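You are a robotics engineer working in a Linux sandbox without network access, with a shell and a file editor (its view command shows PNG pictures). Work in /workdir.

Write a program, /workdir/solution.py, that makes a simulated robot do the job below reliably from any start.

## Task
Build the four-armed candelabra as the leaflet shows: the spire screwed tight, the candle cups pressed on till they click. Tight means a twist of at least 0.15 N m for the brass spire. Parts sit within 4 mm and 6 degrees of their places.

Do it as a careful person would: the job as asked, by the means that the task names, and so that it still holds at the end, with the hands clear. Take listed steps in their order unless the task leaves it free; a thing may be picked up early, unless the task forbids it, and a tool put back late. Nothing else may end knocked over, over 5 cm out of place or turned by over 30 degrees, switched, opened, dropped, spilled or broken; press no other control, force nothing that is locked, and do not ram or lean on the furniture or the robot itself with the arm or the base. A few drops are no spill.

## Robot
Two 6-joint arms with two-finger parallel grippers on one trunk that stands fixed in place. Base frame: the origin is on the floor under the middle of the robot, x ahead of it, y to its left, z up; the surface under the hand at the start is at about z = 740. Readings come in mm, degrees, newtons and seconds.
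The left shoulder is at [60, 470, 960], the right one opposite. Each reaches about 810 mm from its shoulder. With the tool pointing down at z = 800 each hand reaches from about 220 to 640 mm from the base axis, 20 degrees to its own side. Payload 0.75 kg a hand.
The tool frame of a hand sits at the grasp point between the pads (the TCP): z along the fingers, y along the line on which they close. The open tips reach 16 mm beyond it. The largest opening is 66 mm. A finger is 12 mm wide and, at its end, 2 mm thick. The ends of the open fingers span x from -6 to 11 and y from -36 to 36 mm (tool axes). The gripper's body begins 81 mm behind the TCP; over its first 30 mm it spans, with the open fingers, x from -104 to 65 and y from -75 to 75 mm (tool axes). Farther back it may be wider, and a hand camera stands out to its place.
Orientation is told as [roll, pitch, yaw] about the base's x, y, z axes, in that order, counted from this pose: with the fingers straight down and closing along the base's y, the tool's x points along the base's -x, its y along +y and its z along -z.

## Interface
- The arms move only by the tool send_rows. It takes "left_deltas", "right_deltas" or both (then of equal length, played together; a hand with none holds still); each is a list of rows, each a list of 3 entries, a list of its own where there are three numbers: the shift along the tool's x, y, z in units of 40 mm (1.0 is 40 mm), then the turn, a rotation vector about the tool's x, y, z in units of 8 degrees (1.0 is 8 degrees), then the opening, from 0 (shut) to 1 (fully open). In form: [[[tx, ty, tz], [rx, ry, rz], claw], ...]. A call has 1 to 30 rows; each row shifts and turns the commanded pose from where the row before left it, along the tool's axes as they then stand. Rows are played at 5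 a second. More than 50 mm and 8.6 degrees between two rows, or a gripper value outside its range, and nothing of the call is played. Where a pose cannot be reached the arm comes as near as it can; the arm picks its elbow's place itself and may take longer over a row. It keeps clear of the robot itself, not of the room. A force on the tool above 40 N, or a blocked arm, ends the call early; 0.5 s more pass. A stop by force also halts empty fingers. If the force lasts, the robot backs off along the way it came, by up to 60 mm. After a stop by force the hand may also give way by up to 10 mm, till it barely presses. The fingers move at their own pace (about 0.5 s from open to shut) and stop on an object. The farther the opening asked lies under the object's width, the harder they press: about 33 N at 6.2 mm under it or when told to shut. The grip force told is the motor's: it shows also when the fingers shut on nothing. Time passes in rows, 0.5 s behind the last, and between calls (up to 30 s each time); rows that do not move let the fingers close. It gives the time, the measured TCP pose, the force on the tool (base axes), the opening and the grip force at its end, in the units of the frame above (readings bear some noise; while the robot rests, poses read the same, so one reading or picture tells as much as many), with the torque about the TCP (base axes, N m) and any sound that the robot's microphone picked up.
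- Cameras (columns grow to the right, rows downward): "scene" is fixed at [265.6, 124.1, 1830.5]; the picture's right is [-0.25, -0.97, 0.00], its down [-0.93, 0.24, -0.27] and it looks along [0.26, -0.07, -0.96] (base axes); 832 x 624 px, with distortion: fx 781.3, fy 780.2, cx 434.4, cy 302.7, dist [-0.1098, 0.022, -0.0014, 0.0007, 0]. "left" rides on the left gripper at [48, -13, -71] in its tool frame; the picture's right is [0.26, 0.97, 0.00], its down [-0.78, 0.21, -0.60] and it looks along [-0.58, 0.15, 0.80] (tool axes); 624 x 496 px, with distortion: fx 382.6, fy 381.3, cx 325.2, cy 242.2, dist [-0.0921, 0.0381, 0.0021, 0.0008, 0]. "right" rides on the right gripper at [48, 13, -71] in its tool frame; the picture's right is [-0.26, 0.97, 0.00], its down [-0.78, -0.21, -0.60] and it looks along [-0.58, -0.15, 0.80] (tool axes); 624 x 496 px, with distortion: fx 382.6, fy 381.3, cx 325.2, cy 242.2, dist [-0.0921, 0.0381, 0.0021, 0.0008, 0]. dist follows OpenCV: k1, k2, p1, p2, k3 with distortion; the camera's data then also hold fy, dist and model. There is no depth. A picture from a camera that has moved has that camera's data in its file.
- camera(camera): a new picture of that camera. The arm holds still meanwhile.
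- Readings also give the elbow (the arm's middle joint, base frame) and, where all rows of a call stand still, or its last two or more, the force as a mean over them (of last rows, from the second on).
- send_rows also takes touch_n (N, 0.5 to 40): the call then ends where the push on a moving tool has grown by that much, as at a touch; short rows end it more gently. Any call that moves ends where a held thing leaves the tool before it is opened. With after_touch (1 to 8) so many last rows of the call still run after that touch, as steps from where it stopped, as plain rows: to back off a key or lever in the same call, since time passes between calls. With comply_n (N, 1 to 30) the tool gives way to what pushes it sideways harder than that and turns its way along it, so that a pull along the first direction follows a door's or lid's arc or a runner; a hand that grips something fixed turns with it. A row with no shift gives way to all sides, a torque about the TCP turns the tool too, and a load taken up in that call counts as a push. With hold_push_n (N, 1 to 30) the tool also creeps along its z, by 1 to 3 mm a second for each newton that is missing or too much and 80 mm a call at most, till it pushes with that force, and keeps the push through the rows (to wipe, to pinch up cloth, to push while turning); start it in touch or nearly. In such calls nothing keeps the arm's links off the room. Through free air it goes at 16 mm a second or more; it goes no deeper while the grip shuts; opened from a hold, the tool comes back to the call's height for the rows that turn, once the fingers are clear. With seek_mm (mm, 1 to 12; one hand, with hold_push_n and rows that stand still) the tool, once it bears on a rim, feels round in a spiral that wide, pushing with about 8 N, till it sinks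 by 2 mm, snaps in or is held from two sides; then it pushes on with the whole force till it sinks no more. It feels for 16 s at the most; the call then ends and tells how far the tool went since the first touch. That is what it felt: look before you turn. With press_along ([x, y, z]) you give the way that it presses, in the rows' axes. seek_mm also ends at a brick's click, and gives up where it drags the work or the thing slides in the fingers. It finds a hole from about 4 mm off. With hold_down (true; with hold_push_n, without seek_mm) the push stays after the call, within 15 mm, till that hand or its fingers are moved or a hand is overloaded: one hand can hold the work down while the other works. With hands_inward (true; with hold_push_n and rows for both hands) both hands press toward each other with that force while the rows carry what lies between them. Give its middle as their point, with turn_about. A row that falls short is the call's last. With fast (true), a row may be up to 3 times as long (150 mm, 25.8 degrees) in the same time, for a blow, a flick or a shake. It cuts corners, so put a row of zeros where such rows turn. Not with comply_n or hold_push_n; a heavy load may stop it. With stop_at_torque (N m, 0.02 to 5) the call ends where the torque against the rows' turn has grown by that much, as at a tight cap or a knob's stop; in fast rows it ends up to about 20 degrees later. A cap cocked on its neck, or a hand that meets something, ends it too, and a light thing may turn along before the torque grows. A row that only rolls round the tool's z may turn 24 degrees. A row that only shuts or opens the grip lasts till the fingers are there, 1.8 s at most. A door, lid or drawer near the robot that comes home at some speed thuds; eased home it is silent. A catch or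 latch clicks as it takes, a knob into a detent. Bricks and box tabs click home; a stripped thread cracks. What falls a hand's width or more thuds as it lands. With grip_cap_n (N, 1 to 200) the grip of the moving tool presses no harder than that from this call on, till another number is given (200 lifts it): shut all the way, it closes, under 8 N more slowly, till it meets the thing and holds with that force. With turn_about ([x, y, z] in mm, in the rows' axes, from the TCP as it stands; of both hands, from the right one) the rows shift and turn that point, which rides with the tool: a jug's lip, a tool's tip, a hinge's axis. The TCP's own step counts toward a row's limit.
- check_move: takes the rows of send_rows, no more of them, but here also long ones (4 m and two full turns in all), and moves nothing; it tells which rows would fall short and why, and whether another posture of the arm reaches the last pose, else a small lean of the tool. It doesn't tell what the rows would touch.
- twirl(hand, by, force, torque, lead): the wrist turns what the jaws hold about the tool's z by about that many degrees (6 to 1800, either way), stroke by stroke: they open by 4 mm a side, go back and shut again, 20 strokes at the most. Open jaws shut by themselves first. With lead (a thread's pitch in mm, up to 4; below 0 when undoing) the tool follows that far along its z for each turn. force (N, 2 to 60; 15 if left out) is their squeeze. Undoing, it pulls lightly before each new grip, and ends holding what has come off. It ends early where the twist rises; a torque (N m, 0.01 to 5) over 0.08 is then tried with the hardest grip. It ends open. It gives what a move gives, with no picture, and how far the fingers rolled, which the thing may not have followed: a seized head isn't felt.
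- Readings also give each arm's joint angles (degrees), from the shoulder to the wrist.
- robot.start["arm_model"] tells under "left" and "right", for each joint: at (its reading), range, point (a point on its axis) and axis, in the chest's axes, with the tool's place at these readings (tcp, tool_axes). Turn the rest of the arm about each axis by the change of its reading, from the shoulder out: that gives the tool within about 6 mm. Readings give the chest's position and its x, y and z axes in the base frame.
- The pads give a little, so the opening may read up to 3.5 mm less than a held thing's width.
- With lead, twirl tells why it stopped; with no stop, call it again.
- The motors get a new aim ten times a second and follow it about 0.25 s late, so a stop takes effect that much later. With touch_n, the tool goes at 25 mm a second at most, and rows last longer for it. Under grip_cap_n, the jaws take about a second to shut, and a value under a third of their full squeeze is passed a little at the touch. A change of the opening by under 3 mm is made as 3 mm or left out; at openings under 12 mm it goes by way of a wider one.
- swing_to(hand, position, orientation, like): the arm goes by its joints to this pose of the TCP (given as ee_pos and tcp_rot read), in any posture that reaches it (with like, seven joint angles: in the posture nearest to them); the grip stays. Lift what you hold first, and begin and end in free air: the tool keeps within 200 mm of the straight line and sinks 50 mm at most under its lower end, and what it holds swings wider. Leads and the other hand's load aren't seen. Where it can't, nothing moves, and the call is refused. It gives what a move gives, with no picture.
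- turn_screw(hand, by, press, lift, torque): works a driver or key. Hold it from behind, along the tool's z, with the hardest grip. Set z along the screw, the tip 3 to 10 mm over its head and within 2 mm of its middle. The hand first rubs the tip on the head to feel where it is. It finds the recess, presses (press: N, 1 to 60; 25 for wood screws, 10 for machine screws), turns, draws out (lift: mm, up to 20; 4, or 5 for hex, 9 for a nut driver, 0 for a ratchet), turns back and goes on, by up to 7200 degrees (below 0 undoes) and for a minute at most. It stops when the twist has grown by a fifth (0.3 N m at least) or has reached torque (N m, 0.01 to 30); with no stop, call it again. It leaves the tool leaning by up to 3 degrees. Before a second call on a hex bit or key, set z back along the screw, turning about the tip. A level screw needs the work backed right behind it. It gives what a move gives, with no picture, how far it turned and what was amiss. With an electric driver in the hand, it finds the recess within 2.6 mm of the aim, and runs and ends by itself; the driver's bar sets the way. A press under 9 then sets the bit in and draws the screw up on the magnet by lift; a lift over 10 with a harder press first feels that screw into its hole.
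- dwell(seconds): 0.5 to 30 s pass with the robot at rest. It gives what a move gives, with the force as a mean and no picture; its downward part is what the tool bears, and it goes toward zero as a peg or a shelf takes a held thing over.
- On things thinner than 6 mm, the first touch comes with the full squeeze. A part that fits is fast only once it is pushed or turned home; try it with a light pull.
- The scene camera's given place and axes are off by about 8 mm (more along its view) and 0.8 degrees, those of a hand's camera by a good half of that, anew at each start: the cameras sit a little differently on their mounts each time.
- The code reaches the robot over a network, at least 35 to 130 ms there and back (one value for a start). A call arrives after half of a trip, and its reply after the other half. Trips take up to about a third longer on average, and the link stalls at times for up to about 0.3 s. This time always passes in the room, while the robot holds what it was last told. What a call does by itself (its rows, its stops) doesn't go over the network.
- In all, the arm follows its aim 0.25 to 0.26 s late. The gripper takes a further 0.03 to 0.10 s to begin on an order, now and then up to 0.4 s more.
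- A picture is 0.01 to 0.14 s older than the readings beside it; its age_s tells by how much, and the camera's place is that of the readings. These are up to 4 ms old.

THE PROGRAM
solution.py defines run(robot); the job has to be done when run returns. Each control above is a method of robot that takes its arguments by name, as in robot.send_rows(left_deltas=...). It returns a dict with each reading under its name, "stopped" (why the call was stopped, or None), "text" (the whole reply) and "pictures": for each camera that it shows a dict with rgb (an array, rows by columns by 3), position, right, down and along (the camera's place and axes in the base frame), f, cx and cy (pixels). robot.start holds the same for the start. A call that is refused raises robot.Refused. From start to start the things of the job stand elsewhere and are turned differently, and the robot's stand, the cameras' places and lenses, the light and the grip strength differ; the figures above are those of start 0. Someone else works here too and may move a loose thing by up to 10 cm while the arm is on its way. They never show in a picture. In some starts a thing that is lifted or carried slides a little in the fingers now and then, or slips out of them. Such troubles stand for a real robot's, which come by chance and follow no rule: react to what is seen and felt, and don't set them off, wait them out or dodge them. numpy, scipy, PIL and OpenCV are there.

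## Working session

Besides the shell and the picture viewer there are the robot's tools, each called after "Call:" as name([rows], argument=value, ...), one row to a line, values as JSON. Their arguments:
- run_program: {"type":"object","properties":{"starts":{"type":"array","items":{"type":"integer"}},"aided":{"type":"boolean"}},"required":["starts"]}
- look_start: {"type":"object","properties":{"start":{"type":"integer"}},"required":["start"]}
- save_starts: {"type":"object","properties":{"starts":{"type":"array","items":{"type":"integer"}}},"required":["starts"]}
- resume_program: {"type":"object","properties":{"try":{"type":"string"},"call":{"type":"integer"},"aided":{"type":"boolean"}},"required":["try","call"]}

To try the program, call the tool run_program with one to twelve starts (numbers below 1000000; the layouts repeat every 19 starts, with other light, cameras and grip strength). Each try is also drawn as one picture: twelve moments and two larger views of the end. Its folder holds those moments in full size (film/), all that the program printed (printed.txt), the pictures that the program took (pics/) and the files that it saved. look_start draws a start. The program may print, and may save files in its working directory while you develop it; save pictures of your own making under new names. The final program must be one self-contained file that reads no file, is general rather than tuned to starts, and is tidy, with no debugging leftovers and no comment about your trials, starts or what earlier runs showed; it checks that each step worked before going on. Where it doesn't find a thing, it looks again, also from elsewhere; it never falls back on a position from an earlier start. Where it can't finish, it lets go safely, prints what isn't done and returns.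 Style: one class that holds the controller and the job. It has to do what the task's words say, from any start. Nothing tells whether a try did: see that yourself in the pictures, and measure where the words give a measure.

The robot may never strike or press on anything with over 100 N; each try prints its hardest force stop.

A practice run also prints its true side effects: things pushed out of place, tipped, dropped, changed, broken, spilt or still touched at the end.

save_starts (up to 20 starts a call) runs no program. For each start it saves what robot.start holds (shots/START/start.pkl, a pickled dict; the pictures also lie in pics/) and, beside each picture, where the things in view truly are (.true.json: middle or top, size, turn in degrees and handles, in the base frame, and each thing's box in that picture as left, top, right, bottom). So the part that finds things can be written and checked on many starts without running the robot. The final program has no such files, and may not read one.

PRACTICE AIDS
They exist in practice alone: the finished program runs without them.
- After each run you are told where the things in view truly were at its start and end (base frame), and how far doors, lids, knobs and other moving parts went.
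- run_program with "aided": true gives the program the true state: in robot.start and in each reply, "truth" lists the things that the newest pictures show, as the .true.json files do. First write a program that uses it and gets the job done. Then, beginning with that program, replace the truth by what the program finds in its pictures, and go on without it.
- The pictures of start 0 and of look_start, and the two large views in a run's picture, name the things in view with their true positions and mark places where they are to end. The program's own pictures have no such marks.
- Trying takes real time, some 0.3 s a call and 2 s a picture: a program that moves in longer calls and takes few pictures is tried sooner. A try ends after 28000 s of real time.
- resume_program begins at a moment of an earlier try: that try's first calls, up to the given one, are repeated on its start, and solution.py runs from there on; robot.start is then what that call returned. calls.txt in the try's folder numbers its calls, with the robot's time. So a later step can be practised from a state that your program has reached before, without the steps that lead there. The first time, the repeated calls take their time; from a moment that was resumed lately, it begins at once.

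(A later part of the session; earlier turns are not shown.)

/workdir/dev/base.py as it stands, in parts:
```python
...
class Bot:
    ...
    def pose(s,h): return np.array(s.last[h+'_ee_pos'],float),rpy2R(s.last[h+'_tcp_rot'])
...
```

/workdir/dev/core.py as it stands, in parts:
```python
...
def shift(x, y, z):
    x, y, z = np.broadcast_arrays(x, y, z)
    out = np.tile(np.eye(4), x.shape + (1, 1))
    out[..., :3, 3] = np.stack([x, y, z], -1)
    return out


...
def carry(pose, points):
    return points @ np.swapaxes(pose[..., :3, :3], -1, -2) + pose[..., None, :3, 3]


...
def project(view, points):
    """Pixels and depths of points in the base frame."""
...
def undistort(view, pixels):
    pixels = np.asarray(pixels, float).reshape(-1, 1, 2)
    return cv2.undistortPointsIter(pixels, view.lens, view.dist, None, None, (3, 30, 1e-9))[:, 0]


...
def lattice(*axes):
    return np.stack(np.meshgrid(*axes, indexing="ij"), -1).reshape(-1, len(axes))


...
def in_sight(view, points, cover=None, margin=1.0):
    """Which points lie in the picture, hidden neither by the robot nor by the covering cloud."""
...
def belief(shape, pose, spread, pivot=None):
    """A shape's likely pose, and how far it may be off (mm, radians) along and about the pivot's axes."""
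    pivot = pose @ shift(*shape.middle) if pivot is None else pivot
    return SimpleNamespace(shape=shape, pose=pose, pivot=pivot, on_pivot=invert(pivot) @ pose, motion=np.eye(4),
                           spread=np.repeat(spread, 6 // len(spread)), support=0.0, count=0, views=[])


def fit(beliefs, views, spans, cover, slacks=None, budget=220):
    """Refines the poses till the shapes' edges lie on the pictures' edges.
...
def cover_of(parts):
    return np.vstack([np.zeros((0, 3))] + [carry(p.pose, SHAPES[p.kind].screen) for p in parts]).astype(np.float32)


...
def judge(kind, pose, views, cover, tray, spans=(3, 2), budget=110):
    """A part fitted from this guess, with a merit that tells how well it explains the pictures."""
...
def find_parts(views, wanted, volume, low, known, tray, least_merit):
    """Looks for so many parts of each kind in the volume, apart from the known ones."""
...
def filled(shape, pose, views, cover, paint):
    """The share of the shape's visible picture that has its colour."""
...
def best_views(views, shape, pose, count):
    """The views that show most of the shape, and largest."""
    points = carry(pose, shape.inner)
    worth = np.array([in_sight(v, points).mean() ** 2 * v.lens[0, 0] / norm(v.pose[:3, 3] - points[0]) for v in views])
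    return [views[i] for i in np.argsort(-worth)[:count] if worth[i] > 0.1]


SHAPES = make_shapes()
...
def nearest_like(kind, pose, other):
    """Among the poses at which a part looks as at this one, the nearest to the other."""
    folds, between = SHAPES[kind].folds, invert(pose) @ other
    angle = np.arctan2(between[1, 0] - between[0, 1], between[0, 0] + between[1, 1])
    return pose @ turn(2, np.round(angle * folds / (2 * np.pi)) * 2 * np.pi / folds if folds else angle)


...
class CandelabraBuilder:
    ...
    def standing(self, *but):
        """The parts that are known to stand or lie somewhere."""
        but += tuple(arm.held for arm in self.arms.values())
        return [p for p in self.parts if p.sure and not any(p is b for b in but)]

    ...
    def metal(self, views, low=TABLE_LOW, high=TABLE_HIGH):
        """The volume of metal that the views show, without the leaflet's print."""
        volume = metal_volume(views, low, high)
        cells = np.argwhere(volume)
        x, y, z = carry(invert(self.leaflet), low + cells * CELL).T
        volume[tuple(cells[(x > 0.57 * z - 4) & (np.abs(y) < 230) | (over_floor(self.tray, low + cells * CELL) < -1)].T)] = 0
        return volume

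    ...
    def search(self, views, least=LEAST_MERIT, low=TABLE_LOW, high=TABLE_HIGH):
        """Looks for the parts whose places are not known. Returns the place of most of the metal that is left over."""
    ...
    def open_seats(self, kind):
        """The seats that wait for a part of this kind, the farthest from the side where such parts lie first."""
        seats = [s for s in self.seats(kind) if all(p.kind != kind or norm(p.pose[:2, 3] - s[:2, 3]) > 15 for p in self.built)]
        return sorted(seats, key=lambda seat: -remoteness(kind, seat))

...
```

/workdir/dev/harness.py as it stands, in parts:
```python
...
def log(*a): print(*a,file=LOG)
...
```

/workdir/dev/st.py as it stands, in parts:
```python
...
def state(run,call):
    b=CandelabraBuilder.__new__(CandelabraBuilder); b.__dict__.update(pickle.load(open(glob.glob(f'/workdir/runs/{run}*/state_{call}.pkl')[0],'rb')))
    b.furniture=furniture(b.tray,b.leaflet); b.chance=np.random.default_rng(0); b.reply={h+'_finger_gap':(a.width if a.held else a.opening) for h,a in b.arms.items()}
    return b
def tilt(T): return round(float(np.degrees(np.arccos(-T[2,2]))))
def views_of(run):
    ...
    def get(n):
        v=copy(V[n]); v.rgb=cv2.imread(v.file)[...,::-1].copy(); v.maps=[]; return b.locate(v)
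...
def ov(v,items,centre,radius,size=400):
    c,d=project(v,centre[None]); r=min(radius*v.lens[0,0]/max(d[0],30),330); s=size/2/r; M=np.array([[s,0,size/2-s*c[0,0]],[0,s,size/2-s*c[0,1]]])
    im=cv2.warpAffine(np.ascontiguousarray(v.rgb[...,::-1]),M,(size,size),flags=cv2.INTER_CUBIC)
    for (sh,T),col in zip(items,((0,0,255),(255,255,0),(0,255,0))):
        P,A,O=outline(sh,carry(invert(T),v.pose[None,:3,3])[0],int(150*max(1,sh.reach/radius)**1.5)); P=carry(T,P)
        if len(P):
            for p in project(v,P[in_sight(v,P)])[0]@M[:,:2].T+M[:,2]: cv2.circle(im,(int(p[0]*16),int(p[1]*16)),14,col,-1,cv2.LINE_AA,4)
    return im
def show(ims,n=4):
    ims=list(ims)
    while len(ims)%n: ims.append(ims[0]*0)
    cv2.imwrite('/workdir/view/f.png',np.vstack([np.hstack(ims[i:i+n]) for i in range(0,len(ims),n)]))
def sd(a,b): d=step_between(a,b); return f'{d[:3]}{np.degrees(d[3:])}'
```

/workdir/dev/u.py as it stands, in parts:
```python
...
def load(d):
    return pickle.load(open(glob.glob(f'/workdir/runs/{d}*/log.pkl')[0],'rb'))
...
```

```bash
cd /workdir/dev && cat > z4.py <<'EOF'
from st import *
b=state('039_start101',718); get,keys=views_of('039_start101')
ims=[]
for lo,hi in ((719,739),(740,773),(740,806)):
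    views=[get(k) for k in keys if lo<=k<=hi]
    cover=cover_of(b.standing())
    for seat in b.open_seats('pan'):
        r=[judge('pan',seat@shift(0,0,z),views,cover,b.tray,(5,3,2)) for z in (0,8,16)]
        bv=best_views(views,SHAPES['pan'],seat,6)
        s=max(r,key=lambda p:p.merit)
        f=fit([belief(SHAPES['pan'],s.pose,(6.,.25))],bv,(2,),cover)
        print(lo,hi,seat[:3,3].round(),[round(p.merit,2) for p in r],sd(nearest_like('pan',seat,s.pose),s.pose),len(bv),round(f.support,2),f.count,round(filled(SHAPES['pan'],s.pose,bv,cover,1),2))
        if seat[0,3]<240 and lo==740 and hi==773: ims+=[ov(v,[(SHAPES['pan'],s.pose)],seat[:3,3],45,300) for v in bv]
show(ims,3)
EOF
python z4.py; awk -F'[][]' '$2>=860' ../runs/039_start101/log.txt | grep -vE "held pan|work sup|sight seat" | cut -c1-200 | head -70
```

```text
719 739 [229.  13. 888.] [np.float64(0.15), np.float64(0.13), np.float64(0.1)] [-0.5  0.2 -0.7][ 0.2 -2.7  0. ] 5 0.1 850 0.67
719 739 [330. -90. 889.] [np.float64(0.04), np.float64(0.03), np.float64(0.02)] [4.5 0.6 0.1][ -0.5 -13.9  -0.5] 4 0.05 527 0.37
740 773 [229.  13. 888.] [np.float64(0.15), np.float64(0.15), np.float64(0.15)] [-1.5 -0.2  0.1][1.5 0.4 0.1] 1 0.15 190 0.82
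740 773 [330. -90. 889.] [np.float64(0.07), np.float64(0.07), np.float64(0.06)] [-2.4  1.5  5.3][ 1.8 -3.  -0.1] 3 0.08 458 0.44
740 806 [229.  13. 888.] [np.float64(0.12), np.float64(0.14), np.float64(0.14)] [-0.4  1.7 14.4][-4.  -5.7 -0.2] 6 0.1 651 0.89
740 806 [330. -90. 889.] [np.float64(0.07), np.float64(0.06), np.float64(0.05)] [0.2 0.3 0.4][-4.1 -0.2 -0. ] 6 0.08 896 0.44
[862] search 15 (0.7,) 10s missing {'pan': np.int64(1)}
[879] search 22 (0.62,) 12s missing {'pan': np.int64(1)}
[896] search 29 (0.55,) 15s missing {'pan': np.int64(1)}
[913] search 36 () 15s missing {'pan': np.int64(1)}
[913] take pan [ 450. -285.  760.] right tilt 11 at [-2. -3. 14.] w 46.3 score 0.8 seat t=2453
[917]   refit pan [1.11, 1.11, 0.88, 1.08] [ 0.5 -0.   0.1][ 1.  -0.1 -0. ] low 8.6
[920]   gripped 45.2
[934]   ENTERED
[943]   slide 20.8 [ 0.2 -0.1 15.4] [ 1.9  1.  12.2] [ 1.5  0.9 12. ] [ 1.4  1.1 11.8] [ 1.6  1.  11.8] [ 1.4  1.4 11.4] [ 2.2  1.1 12.1] [ 2.2  1.5 11.7] [ 1.5  1.8 11.3] [ 2.6  1.6 11.8]
[945]   HOME [ 2.2  1.3 11.5]
[945]   let go gap 45.1
[950]   SEATED pan 9.7 sup 0.46/329 fill 0.99 [0.4 0.3 9.7][-0.  1. -0.]
[952]   SEATED pan 9.5 sup 0.46/509 fill 0.97 [0.1 0.1 9.6][-0.3  1.  -0. ]
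[955] RETAKE pan left 19 [-2.  1. 12.]
[967]   slide 20.8 [0.7 0.6 7.8] [-2.3  0.2  7.2] [-1.8  0.3  7.2] [-2.1  0.1  7.3] [-1.9  0.4  7.2] [-2.1  0.2  7.8] [-2.   0.3  7.3] [-1.8  0.5  7.1] [-1.7 -0.1  7.9] [0.7 0.7 7.3]
[967]   let go gap 46.4
[972]   SEATED pan 9.5 sup 0.29/187 fill 0.90 [1.7 2.  9.6][-5.4  5.7 -0.2]
[974]   SEATED pan 0.2 sup 0.36/350 fill 0.93 [ 0.5 -0.5 -0.2][-0.4  0.8 -0. ]
[974] STOCK 2
[1009] search 15 (0.7,) 11s missing {'pan': np.int64(1)}
[1025] search 22 (0.62,) 14s missing {'pan': np.int64(1)}
[1042] search 29 (0.55,) 15s missing {'pan': np.int64(1)}
[1059] search 36 () 15s missing {'pan': np.int64(1)}
[1059] STOCK 2
[1092] search 15 (0.7,) 12s missing {'pan': np.int64(1)}
[1110] search 22 (0.62,) 14s missing {'pan': np.int64(1)}
[1127] search 29 (0.55,) 15s missing {'pan': np.int64(1)}
[1144] search 36 () 16s missing {'pan': np.int64(1)}
[1144] END built 12 faults ['1 x pan not built in', '4 x cup not built in'] t=3080 cpu=485
```

View /workdir/view/f.png

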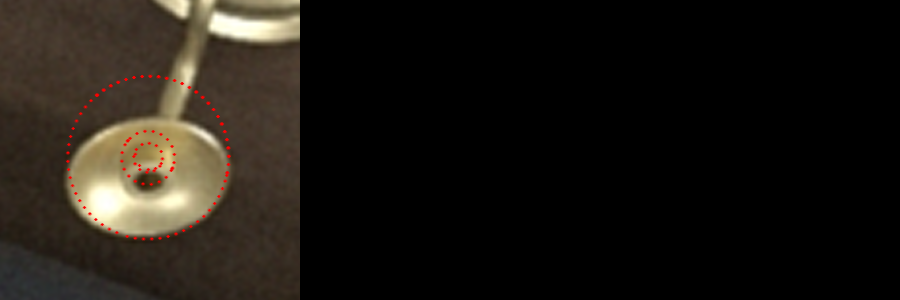

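```bash
cd /workdir/dev && cat > z5.py <<'EOF'
from st import *
b=state('039_start101',718); get,keys=views_of('039_start101')
seat=b.open_seats('pan')[0]
views=[get(k) for k in keys if 700<=k<=935]
ims=[]
for v in views:
    P=carry(seat@shift(0,0,10),SHAPES['pan'].inner)
    if in_sight(v,P).mean()>.5 and v.camera!='scene':
        im=ov(v,[],seat[:3,3]+[0,0,12],42,250); cv2.putText(im,f'{v.ncall} {v.camera}',(3,14),0,.5,(255,255,255),1); ims.append(im)
print(len(ims)); show(ims[:30],6)
EOF
python z5.py
```

```text
29
```

View /workdir/view/f.png

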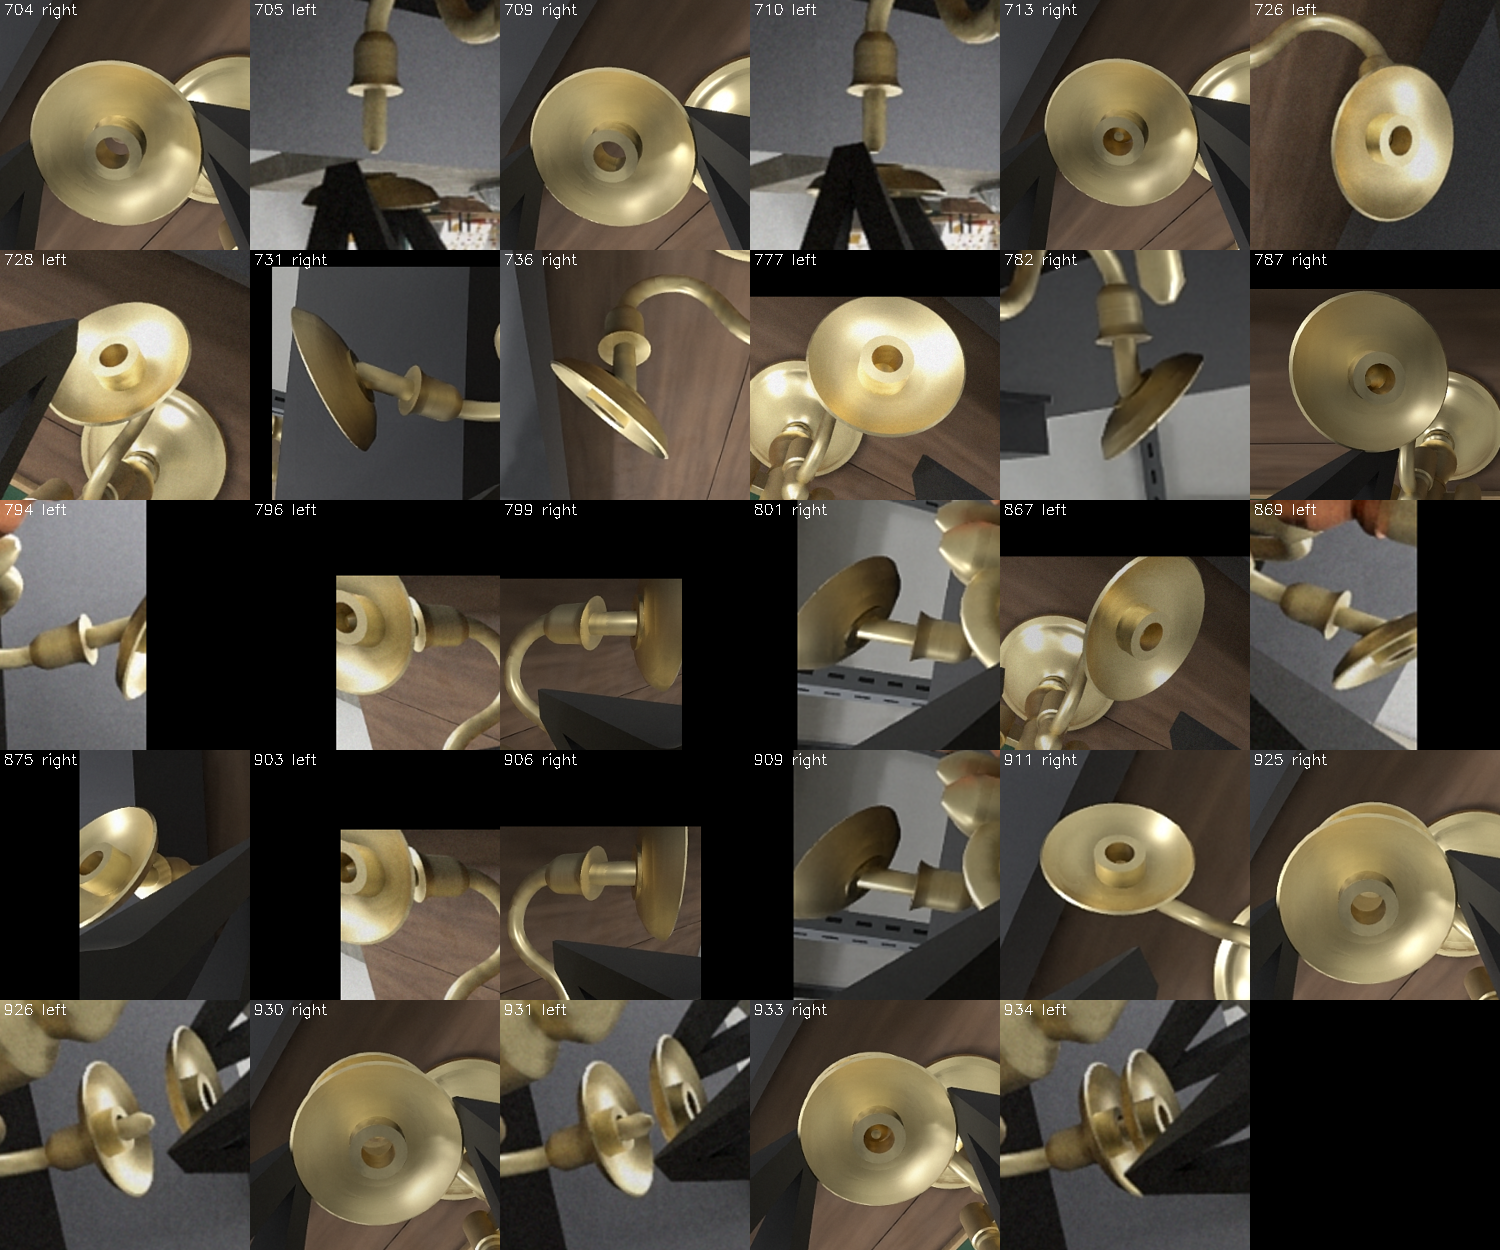

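```bash
cd /workdir/dev && cat > z6.py <<'EOF'
import glob,re
rows=[]
for f in sorted(glob.glob('/workdir/runs/03[3-9]*/log.txt')):
    cur=None
    for l in open(f):
        m=re.search(r'\] (take|RETAKE) (\w+)',l)
        if m: cur=dict(run=f.split('/')[-2],call=l.split(']')[0][1:],kind=m[2],g=None,gaps=[],mv=[],end='',how=m[1]); rows.append(cur); continue
        if not cur: continue
        m=re.search(r'gripped ([\d.]+)',l)
        if m: cur['g']=float(m[1])
        m=re.search(r'held \w+ gap ([\d.]+) moved ([\d.]+)',l)
        if m: cur['gaps'].append(float(m[1])); cur['mv'].append(float(m[2]))
        m=re.search(r'TROUBLE (.*) \|.* (\w+ \w+ \w+)$',l)
        if m: cur['end']+=m[1][-22:]+' '+m[2]+';'
        if 'SEATED' in l and not cur['end']: cur['end']='ok'
import numpy as np
for k in ('pan','cup'):
    R=[r for r in rows if r['kind']==k and r['g'] and r['gaps']]
    print(k,len(R),np.percentile([r['g'] for r in R],[0,10,50,90,100]))
    for r in R:
        if r['g']-min(r['gaps'])>0.7 or 'slip' in r['end'] or 'shift' in r['end']: print(r['run'],r['call'],r['g'],r['gaps'][:8],r['mv'][:8],r['end'])
EOF
python z6.py
```

```text
pan 210 [42.9 43.8 44.8 45.4 46.5]
033_start21 617 45.1 [45.1] [2.2] he pan has slipped out go moved lose;
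033_start21 796 44.0 [44.0, 44.0, 44.0] [9.3, 7.7, 3.8] he pan has slipped out set_down moved lose;shed to a better place shove shove lose;
033_start29 842 45.3 [45.1, 45.1, 45.1, 45.1, 42.6] [1.3, 0.8, 1.5, 0.4, 5.3] ok
033_start31 933 43.7 [42.1, 42.1, 42.1, 42.1, 42.1, 42.1] [7.1, 6.9, 2.1, 0.4, 0.1, 0.3] ok
035_start40 658 45.1 [45.1, 45.1, 44.0, 44.0, 43.7, 43.7, 43.7, 43.7] [26.3, 3.5, 23.1, 1.0, 27.0, 2.0, 0.8, 0.3] shifted in the fingers sight sight check_slip;shifted in the fingers sight sight check_slip;
035_start40 780 44.0 [44.0, 43.3, 43.3, 43.3, 43.3] [1.5, 2.3, 0.2, 0.2, 0.5] ok
035_start51 729 45.2 [45.2, 44.5, 44.5, 44.5, 44.5] [1.4, 2.8, 1.3, 0.3, 0.6] ok
035_start52 608 44.1 [44.1, 44.1, 43.7, 43.7, 40.3] [4.5, 0.9, 0.2, 0.4, 6.7] ok
035_start52 681 44.1 [44.1, 43.7, 43.7, 43.7, 43.3] [1.9, 0.5, 0.6, 0.4, 0.6] ok
035_start52 716 44.1 [43.7, 43.7, 43.7, 43.7, 43.3] [2.4, 1.1, 0.1, 0.6, 0.8] ok
036_start60 623 45.2 [45.2, 45.2, 45.1, 43.4, 43.4, 43.4, 43.4] [0.7, 0.7, 0.6, 5.3, 0.4, 0.5, 1.1] ok
036_start64 602 43.8 [43.8, 43.8, 43.8, 43.8, 43.8, 43.8] [6.3, 3.6, 2.9, 0.3, 0.3, 0.5] he pan has slipped out slide_on moved lose;
037_start83 802 44.6 [44.2, 44.2, 44.2, 43.9, 43.9] [2.5, 0.8, 0.1, 0.3, 0.4] ok
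038_start76 627 45.1 [44.2, 44.2, 44.2, 44.2, 43.8, 43.8] [3.8, 0.3, 0.4, 0.2, 0.5, 0.5] ok
038_start79 724 44.2 [43.9, 43.9, 43.9, 43.9, 43.5] [1.9, 1.7, 0.2, 0.8, 1.1] ok
038_start85 626 44.2 [43.8, 43.8, 43.8, 43.8, 43.5] [1.5, 1.1, 0.5, 0.6, 0.5] ok
038_start88 1150 44.1 [44.1, 43.3, 43.3, 43.3, 43.3] [2.2, 2.1, 1.2, 0.7, 0.1] ok
039_start101 688 46.5 [46.5, 44.7, 44.7, 44.7] [1.9, 2.6, 0.5, 0.3] he pan has slipped out slide_on slide_on moved;
039_start102 681 45.2 [45.2, 45.2, 45.2, 45.2, 45.1, 45.1, 45.1, 45.1] [1.6, 0.3, 24.7, 0.2, 0.4, 0.3, 0.2, 0.1] shifted in the fingers sight sight check_slip;shifted in the fingers sight sight check_slip;
039_start109 710 44.0 [44.0, 44.0] [1.9, 0.9] he pan has slipped out enter enter moved;
039_start113 1067 45.8 [45.8, 44.9, 44.9, 44.9, 44.9] [3.3, 1.2, 0.1, 0.3, 0.3] ok
039_start113 1100 44.8 [44.8, 44.0, 44.0, 44.0, 43.8] [1.1, 2.3, 0.7, 0.6, 0.9] ok
039_start97 732 44.8 [44.8, 44.1, 44.1, 44.1, 43.8] [1.7, 1.6, 0.3, 0.3, 0.4] ok
039_start97 763 44.1 [44.1, 43.0, 43.0, 43.0, 41.6] [2.1, 3.1, 0.4, 0.8, 2.5] ok
cup 243 [17.2 24.6 27.  28.4 43.9]
033_start22 813 27.7 [27.7, 27.5, 27.5, 27.5, 27.5, 27.5, 27.5, 27.5] [0.6, 1.3, 0.5, 1.0, 0.3, 1.2, 0.2, 0.5] the cup does not go on deliver install put_on;
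033_start31 1004 24.8 [24.8] [1.8] he cup has slipped out go moved lose;
033_start31 1108 25.1 [25.1] [2.3] he cup has slipped out go moved lose;
033_start35 835 29.2 [29.2, 29.2, 29.2, 27.8, 27.8, 27.8, 27.8, 27.8] [1.2, 0.4, 0.1, 2.7, 0.4, 0.9, 0.5, 0.4] shifted in the fingers sight sight check_slip;the cup does not go on deliver install put_on;
033_start35 1058 28.1 [28.1, 28.1, 28.1, 27.8, 25.9, 25.9, 25.9, 25.9] [1.9, 1.6, 0.3, 0.6, 10.0, 1.2, 0.4, 0.3] shifted in the fingers sight sight check_slip;
035_start39 946 27.8 [24.8, 24.8, 24.8, 24.8] [3.9, 0.4, 0.2, 0.2] ok
035_start55 1036 28.1 [28.1, 28.1, 28.1, 27.7, 25.6] [1.7, 2.0, 0.4, 0.9, 13.4] ok
036_start54 777 29.0 [29.0, 29.0, 29.0, 27.4, 27.3, 27.3, 27.2] [1.8, 0.5, 0.3, 4.1, 1.1, 0.3, 0.6] ok
036_start62 915 28.1 [28.1, 28.1, 28.1, 28.1, 28.1, 25.4] [1.7, 0.4, 0.4, 0.2, 0.7, 12.2] ok
036_start71 858 27.8 [27.8, 27.8, 27.8, 27.6, 25.6] [1.5, 0.6, 0.3, 0.6, 10.1] ok
036_start71 911 26.6 [25.2, 25.2, 25.2] [4.2, 0.6, 0.3] ok
036_start72 951 28.8 [28.8, 28.5, 28.5, 27.8] [2.9, 0.3, 0.4, 2.0] ok
037_start77 962 26.3 [26.3, 24.9, 24.9, 24.9] [1.9, 2.0, 0.1, 0.8] ok
038_start85 732 27.5 [27.5, 27.5, 27.5, 27.5] [0.8, 7.4, 0.2, 1.4] shifted in the fingers sight sight check_slip;
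038_start88 1224 28.8 [28.8, 28.8, 28.8, 28.8, 28.8, 28.8, 28.8, 28.8] [3.1, 6.2, 0.7, 2.7, 0.8, 0.5, 0.5, 0.4] shifted in the fingers sight sight check_slip;
038_start93 874 28.2 [28.2, 28.2, 28.2, 27.8, 25.6] [1.6, 0.8, 0.4, 0.7, 12.8] ok
038_start93 968 27.8 [27.8, 27.8, 27.8, 27.8, 25.6] [1.9, 1.9, 0.3, 0.4, 9.9] ok
039_start100 1036 27.2 [27.2, 27.5, 27.2, 25.0] [1.7, 0.4, 0.0, 2.5] ok
039_start100 1106 24.8 [24.8] [1.6] he cup has slipped out travel go moved;
039_start105 869 27.4 [27.4, 27.4, 27.4, 27.3, 25.4] [1.6, 0.4, 0.1, 0.8, 10.0] ok
039_start105 982 28.9 [28.9, 28.9, 28.9, 28.1, 27.4, 27.2] [2.0, 1.1, 0.4, 2.6, 1.9, 0.5] ok
039_start113 1168 29.5 [29.4, 29.4, 29.4, 29.4, 29.3, 25.3, 25.3, 25.3] [3.1, 0.4, 0.7, 0.4, 1.0, 2.6, 16.9, 0.1] shifted in the fingers sight sight check_slip;
039_start99 787 26.6 [26.6, 26.5, 26.5, 26.5, 26.5, 26.5, 26.5, 26.5] [2.2, 4.8, 4.5, 9.2, 0.4, 4.5, 3.6, 0.3] shifted in the fingers sight sight check_slip;
```

```bash
cd /workdir/dev && cat > z7.py <<'EOF'
from st import *
import time,core
b=state('039_start101',718); get,keys=views_of('039_start101')
c=b.built[0].pose[:3,3]; ims=[]
for lo,hi in ((719,739),(775,789),(860,880),(719,806)):
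    views=[get(k) for k in keys if lo<=k<=hi]
    place=c+[0,0,150]; low,high=place-[140,140,70],place+[140,140,106]
    t=time.time(); vol=b.metal(views,low,high)
    F=find_parts(views,dict(pan=1),vol,low,b.standing(),b.tray,0.3)
    print(lo,hi,len(views),[(f.pose[:3,3].round(),180-tilt(f.pose),round(f.merit,2)) for f in F],time.time()-t)
    if F: ims+=[ov(v,[(SHAPES['pan'],F[0].pose)],F[0].pose[:3,3],45,250) for v in (best_views(views,SHAPES['pan'],F[0].pose,6)*6)[:6]]
show(ims,6)
print(b.tray[:3,3])
EOF
python z7.py
```

```text
719 739 7 [] 7.656005382537842
775 789 7 [(array([356., -32., 868.]), 113, np.float64(0.33))] 9.119385242462158
860 880 9 [(array([423.,   9., 965.]), 165, np.float64(0.61))] 7.439744234085083
719 806 36 [(array([428.,  10., 927.]), 172, np.float64(0.71))] 11.645778179168701
[531.8  -4.2 740. ]
```

View /workdir/view/f.png

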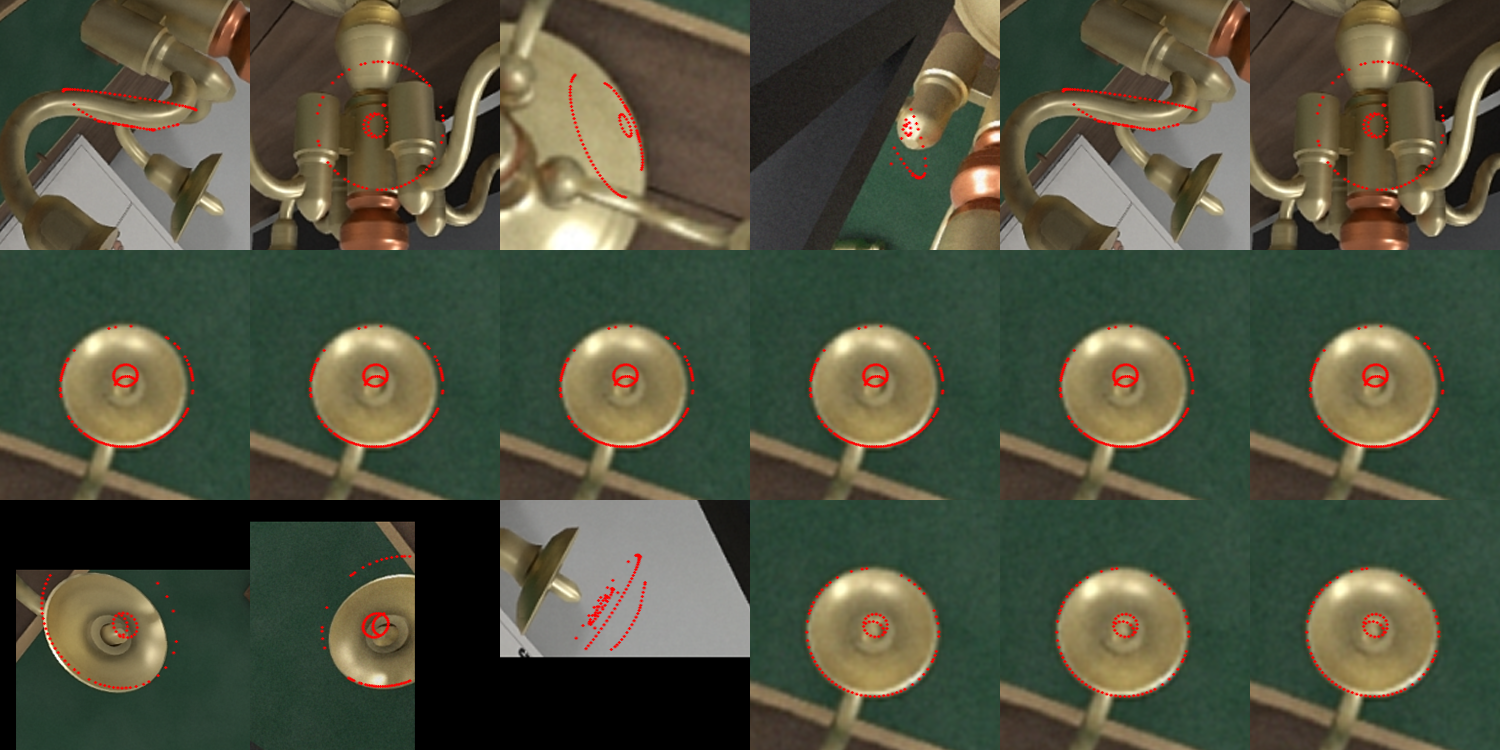

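```bash
cd /workdir/dev && python - <<'EOF'
import glob,re,numpy as np,collections
D=collections.defaultdict(list)
for f in sorted(glob.glob('/workdir/runs/03[6-9]*/log.txt')):
    for l in open(f):
        m=re.search(r'SEATED (\w+) (\S+) sup ([\d.]+)/(\d+) fill ([\d.]+)',l)
        if m and m[2]!='inf': D[m[1]].append((float(m[3]),float(m[5])))
for k,v in D.items(): print(k,len(v),np.percentile(v,[0,5,50],axis=0).T.round(2).tolist())
EOF
grep -H "STOCK" ../runs/03[6-9]*/log.txt | awk -F'[/:]' '{printf "%s %s; ", $3,$5}'; echo; grep -H "FOUND ON" ../runs/0*/log.txt | head -20
cat > z8.py <<'EOF'
from st import *
b=state('039_start109',865); get,keys=views_of('039_start109')
v=[get(k) for k in keys if 731<=k<=750]
ims=[]
for x in v:
    im=np.ascontiguousarray(x.rgb[...,::-1])
    for P,col in ((lattice([216],np.arange(-300,300,8.),[736]),(0,0,255)),(lattice([205],np.arange(-300,300,8.),[800]),(0,255,0))):
        px,d=project(x,P)
        for p in px[d>30]: cv2.circle(im,(int(p[0]),int(p[1])),2,col,-1)
    ims.append(cv2.resize(im,(500,397)))
show(ims[:6],3)
EOF
python z8.py
```

```text
stem 40 [[0.3, 0.31, 0.39], [0.93, 0.94, 0.97]]
hub 40 [[0.25, 0.27, 0.31], [0.94, 0.96, 0.98]]
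knop 40 [[0.37, 0.39, 0.42], [0.87, 0.89, 0.93]]
spire 85 [[0.21, 0.22, 0.28], [0.91, 0.95, 0.97]]
arm 166 [[0.17, 0.25, 0.31], [0.93, 0.95, 0.98]]
pan 149 [[0.29, 0.36, 0.45], [0.9, 0.93, 0.98]]
cup 148 [[0.22, 0.27, 0.37], [0.9, 0.93, 0.97]]
036_start60 [374] STOCK 1; 036_start60 [897] STOCK 2; 036_start62 [206] STOCK 2; 036_start62 [270] STOCK 2; 036_start64 [635] STOCK 1; 036_start64 [693] STOCK 1; 036_start64 [794] STOCK 1; 036_start64 [848] STOCK 1; 036_start64 [903] STOCK 1; 036_start64 [1023] STOCK 1; 036_start64 [1145] STOCK 1; 036_start68 [303] STOCK 2; 036_start68 [370] STOCK 2; 036_start68 [438] STOCK 2; 036_start68 [484] STOCK 1; 036_start68 [546] STOCK 1; 036_start68 [1252] STOCK 2; 036_start72 [850] STOCK 1; 037_start75 [958] STOCK 2; 037_start77 [682] STOCK 1; 037_start82 [76] STOCK 1; 037_start84 [222] STOCK 1; 037_start84 [322] STOCK 2; 037_start84 [406] STOCK 2; 037_start87 [296] STOCK 2; 037_start87 [363] STOCK 2; 037_start87 [409] STOCK 1; 037_start87 [432] STOCK 1; 037_start87 [478] STOCK 2; 037_start89 [956] STOCK 1; 038_start79 [923] STOCK 2; 038_start88 [211] STOCK 1; 038_start88 [528] STOCK 2; 038_start88 [706] STOCK 2; 038_start89 [1375] STOCK 1; 038_start92 [64] STOCK 1; 038_start92 [851] STOCK 1; 039_start100 [210] STOCK 2; 039_start100 [281] STOCK 1; 039_start100 [1118] STOCK 1; 039_start101 [718] STOCK 1; 039_start101 [810] STOCK 1; 039_start101 [974] STOCK 2; 039_start101 [1059] STOCK 2; 039_start106 [290] STOCK 2; 039_start106 [335] STOCK 2; 039_start106 [382] STOCK 1; 039_start106 [412] STOCK 2; 039_start106 [813] STOCK 2; 039_start109 [730] STOCK 1; 039_start109 [865] STOCK 2; 039_start109 [901] STOCK 2; 039_start109 [934] STOCK 2; 039_start113 [115] STOCK 1; 039_start113 [330] STOCK 1; 039_start113 [411] STOCK 1; 039_start113 [485] STOCK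 1; 039_start113 [1350] STOCK 2; 039_start97 [613] STOCK 1; 039_start99 [896] STOCK 2; 
```

View /workdir/view/f.png

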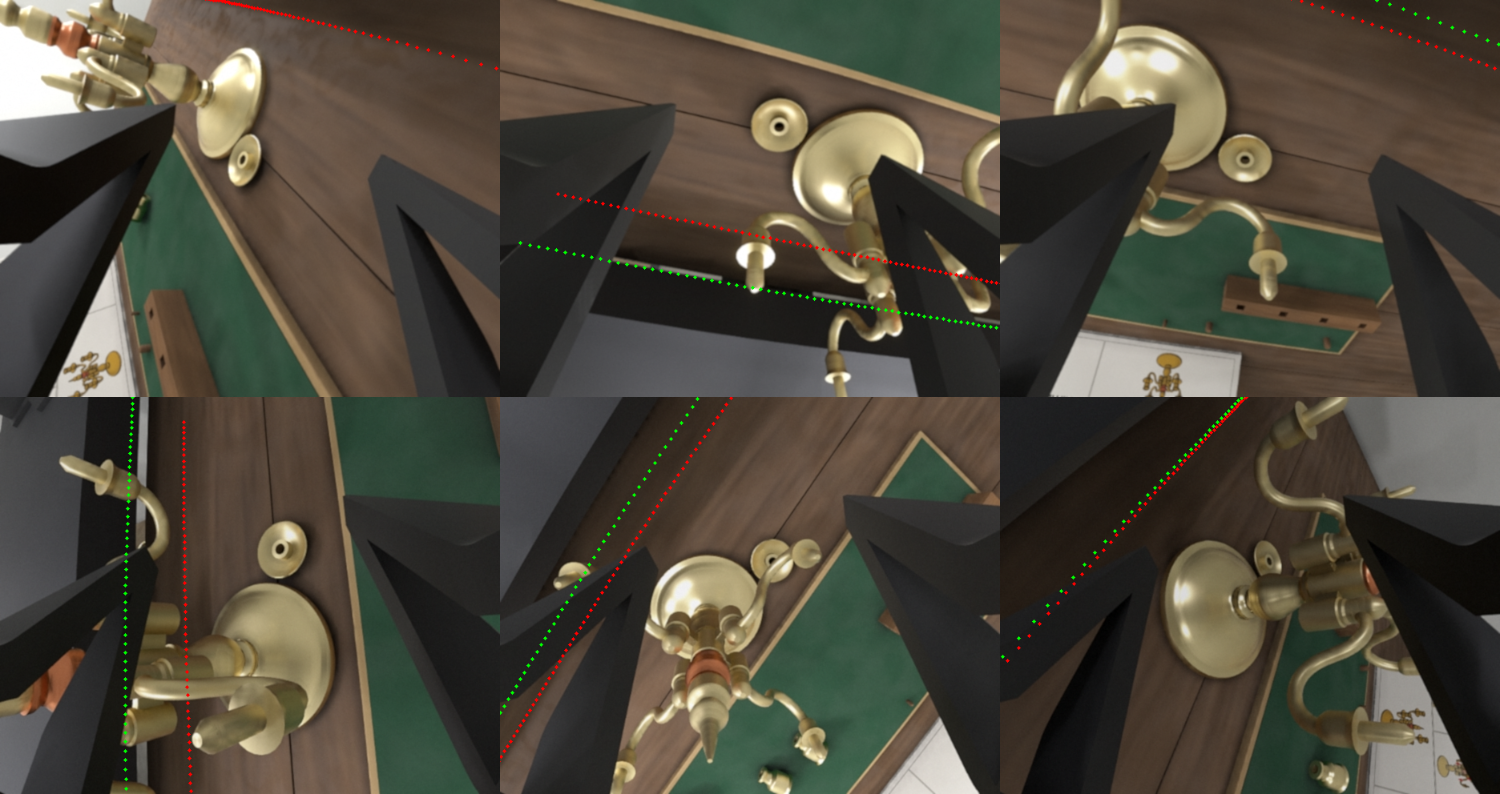

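```bash
cd /workdir/dev && cat > z9.py <<'EOF'
from st import *
b=state('039_start109',865); get,keys=views_of('039_start109')
v=[get(k) for k in keys if 731<=k<=750]
def ray(view,px):
    r=np.r_[undistort(view,np.array(px)*624/500)[0],1]; return view.pose[:3,3],view.pose[:3,:3]@r
def meet(rays):
    A=np.array([[d[2],-d[0]]/np.hypot(d[0],d[2]) for o,d in rays]); B=np.array([a@o[[0,2]] for a,(o,d) in zip(A,rays)])
    s=np.linalg.lstsq(A,B,rcond=None)[0]; return s,A@s-B
print('stand',meet([ray(v[1],(92,314)),ray(v[1],(400,346)),ray(v[3],(84,10)),ray(v[3],(80,120)),ray(v[4],(10,140)),ray(v[4],(100,10))]))
for view,px in ((v[1],(120,258)),(v[1],(320,293)),(v[3],(147,20)),(v[3],(147,130))):
    o,d=ray(view,px); print('edge',o+d*(735-o[2])/d[2])
s=[get(k) for k in keys if k<60]
ims=[np.ascontiguousarray(x.rgb[...,::-1]) for x in (v[1],v[3],v[4],v[5])]
show(ims,2)
EOF
python z9.py; grep -h "table" ../start0/pics/*.true.json 2>/dev/null | head; python - <<'EOF'
import json,glob
for f in sorted(glob.glob('/workdir/shots/*/pics/*scene*.true.json'))[:3]:
    d=json.load(open(f)); print([ (x['name']) for x in (d if isinstance(d,list) else d.get('things',[]))])
EOF
```

```text
stand (array([156.6, 824.3]), array([-1. , 14.1, -7. , -2.7, -4.9,  0.8]))
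edge [135.7 226.5 735. ]
edge [139.6 -30.1 735. ]
edge [130.4 349.5 735. ]
edge [138.5 173.7 735. ]
['candelabra foot', 'baluster stem', 'four-way hub', 'copper knop', 'scroll arm', 'drip pan', 'scroll arm', 'drip pan', 'scroll arm', 'drip pan', 'scroll arm', 'drip pan', 'brass spire', 'candle cup', 'candle cup', 'candle cup']
['candelabra foot', 'baluster stem', 'four-way hub', 'copper knop', 'scroll arm', 'drip pan', 'scroll arm', 'drip pan', 'scroll arm', 'drip pan', 'scroll arm', 'drip pan', 'brass spire', 'candle cup', 'candle cup', 'candle cup']
['candelabra foot', 'baluster stem', 'four-way hub', 'copper knop', 'scroll arm', 'drip pan', 'scroll arm', 'drip pan', 'scroll arm', 'drip pan', 'scroll arm', 'drip pan', 'brass spire', 'candle cup', 'candle cup', 'candle cup']
```

View /workdir/view/f.png

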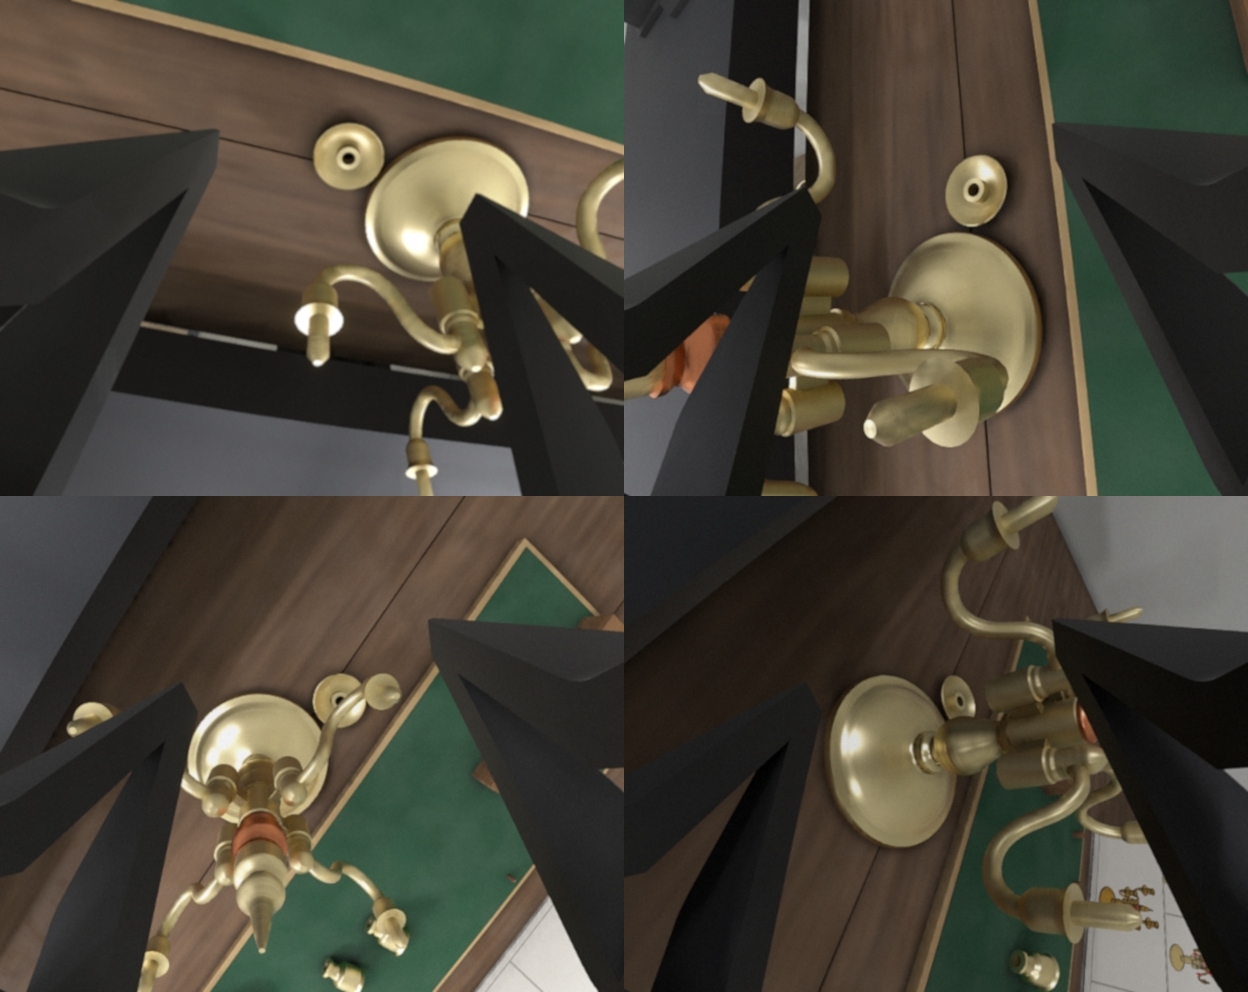

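```bash
cd /workdir/dev && cat > z9.py <<'EOF'
from st import *
b=state('039_start109',865); get,keys=views_of('039_start109')
v=[get(k) for k in keys if 731<=k<=750]
def ray(view,px):
    r=np.r_[undistort(view,np.array(px,float))[0],1]; return view.pose[:3,3],view.pose[:3,:3]@r
def meet(rays):
    A=np.array([[d[2],-d[0]]/np.hypot(d[0],d[2]) for o,d in rays]); B=np.array([a@o[[0,2]] for a,(o,d) in zip(A,rays)])
    s=np.linalg.lstsq(A,B,rcond=None)[0]; return s,A@s-B
print([x.pose[:3,3].round() for x in v])
print('top',meet([ray(v[1],(112,390)),ray(v[1],(510,447)),ray(v[3],(107,5)),ray(v[3],(92,255)),ray(v[4],(5,224)),ray(v[4],(168,4))]))
print('bottom',meet([ray(v[1],(141,327)),ray(v[1],(276,349)),ray(v[3],(173,5)),ray(v[3],(171,90)),ray(v[4],(5,279)),ray(v[4],(198,4)),ray(v[5],(4,159)),ray(v[5],(256,4))]))
for view,px in ((v[1],(141,322)),(v[1],(276,345)),(v[3],(185,5)),(v[3],(184,90))):
    o,d=ray(view,px); print('edge',o+d*(735-o[2])/d[2])
EOF
python z9.py
```

```text
[array([271., 313., 897.]), array([439., 131., 993.]), array([220.,  71., 992.]), array([479.,  14., 952.]), array([ 270.,   83., 1078.]), array([ 188., -143.,  940.]), array([ 246.,  125., 1782.])]
top (array([172.7, 834.5]), array([ 0.4,  3. , -2. , -0.5, -6.4,  5.3]))
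bottom (array([174.1, 775.5]), array([  0.7,   3.8,   0.5,   2. , -13.9,  -1.5,  -3.3,  13.6]))
edge [133.2 235.  735. ]
edge [137.6 101.4 735. ]
edge [132.2 376.7 735. ]
edge [136.1 260.5 735. ]
```

View /workdir/runs/039_start109/film.png

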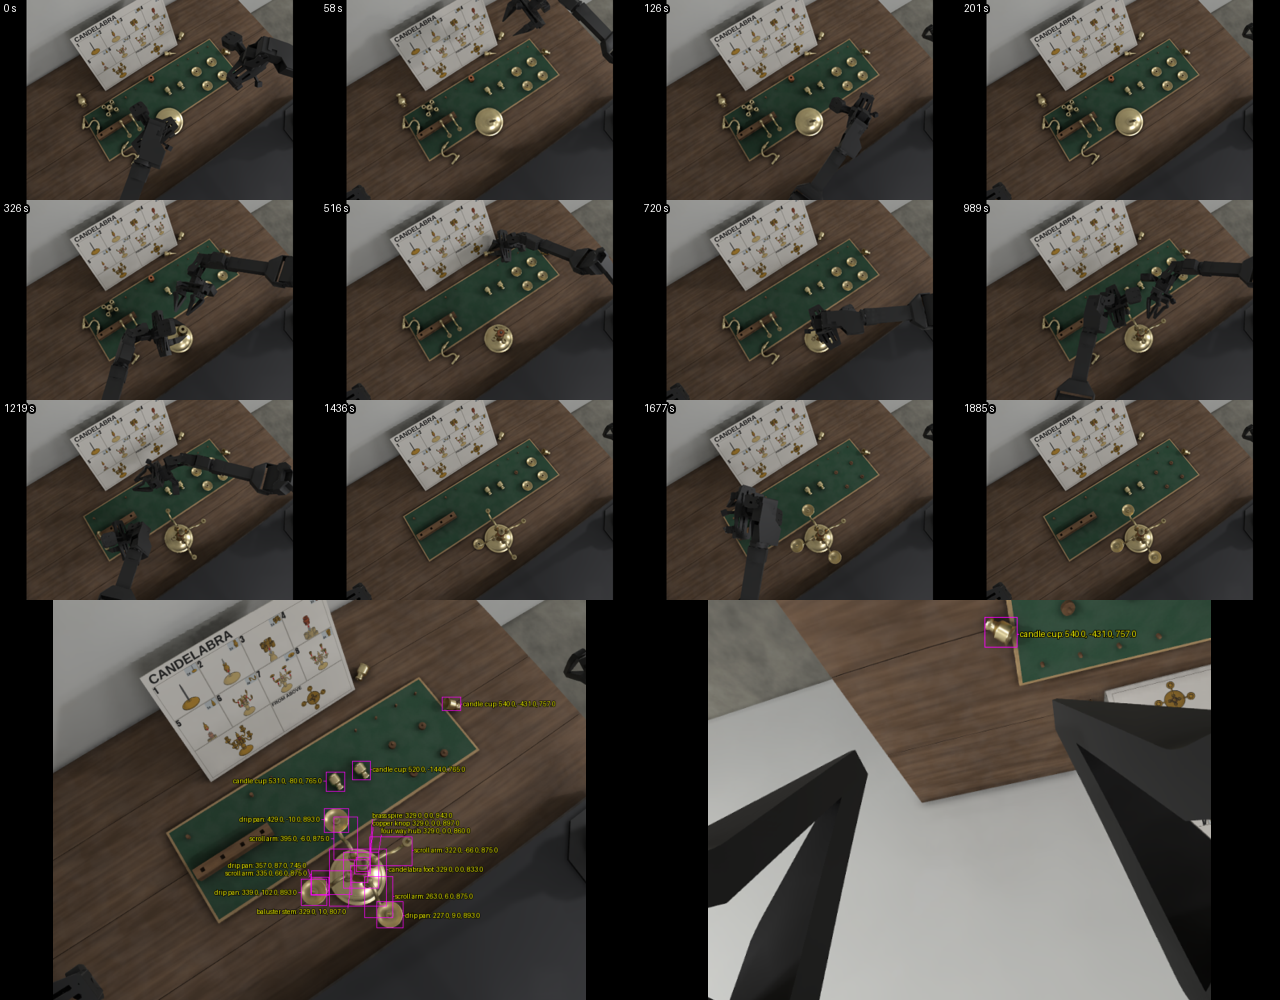

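```bash
cd /workdir/dev && cat > z8.py <<'EOF'
from st import *
ims=[]
for run in ('039_start109','039_start101','039_start100','039_start113','038_start88','039_start106'):
    get,keys=views_of(run); L=load(run)
    E=lattice([173],np.arange(-500,500,20.),[835])
    sc=[]
    for v in L['views']:
        if v.camera=='scene': continue
        px,d=project(v,E); ok=(d>30)&(px[:,0]>0)&(px[:,0]<624)&(px[:,1]>0)&(px[:,1]<496)
        sc.append((ok.sum(),v.pose[0,3],v.ncall))
    good=[s for s in sc if s[0]>12]
    for s in (min(good,key=lambda s:s[1]),max(good,key=lambda s:s[1])):
        x=get(s[2]); im=np.clip(np.ascontiguousarray(x.rgb[...,::-1])*2.0,0,255).astype(np.uint8)
        for P,col in ((E,(0,0,255)),(E-[0,0,60],(0,255,0))):
            px,d=project(x,P)
            for p in px[d>30]: cv2.circle(im,(int(p[0]),int(p[1])),2,col,-1)
        cv2.putText(im,f'{run} {x.pose[:3,3].round()}',(3,20),0,.7,(255,255,0),2)
        ims.append(cv2.resize(im,(400,318)))
show(ims,4)
EOF
python z8.py
```

```text
(no output)
```

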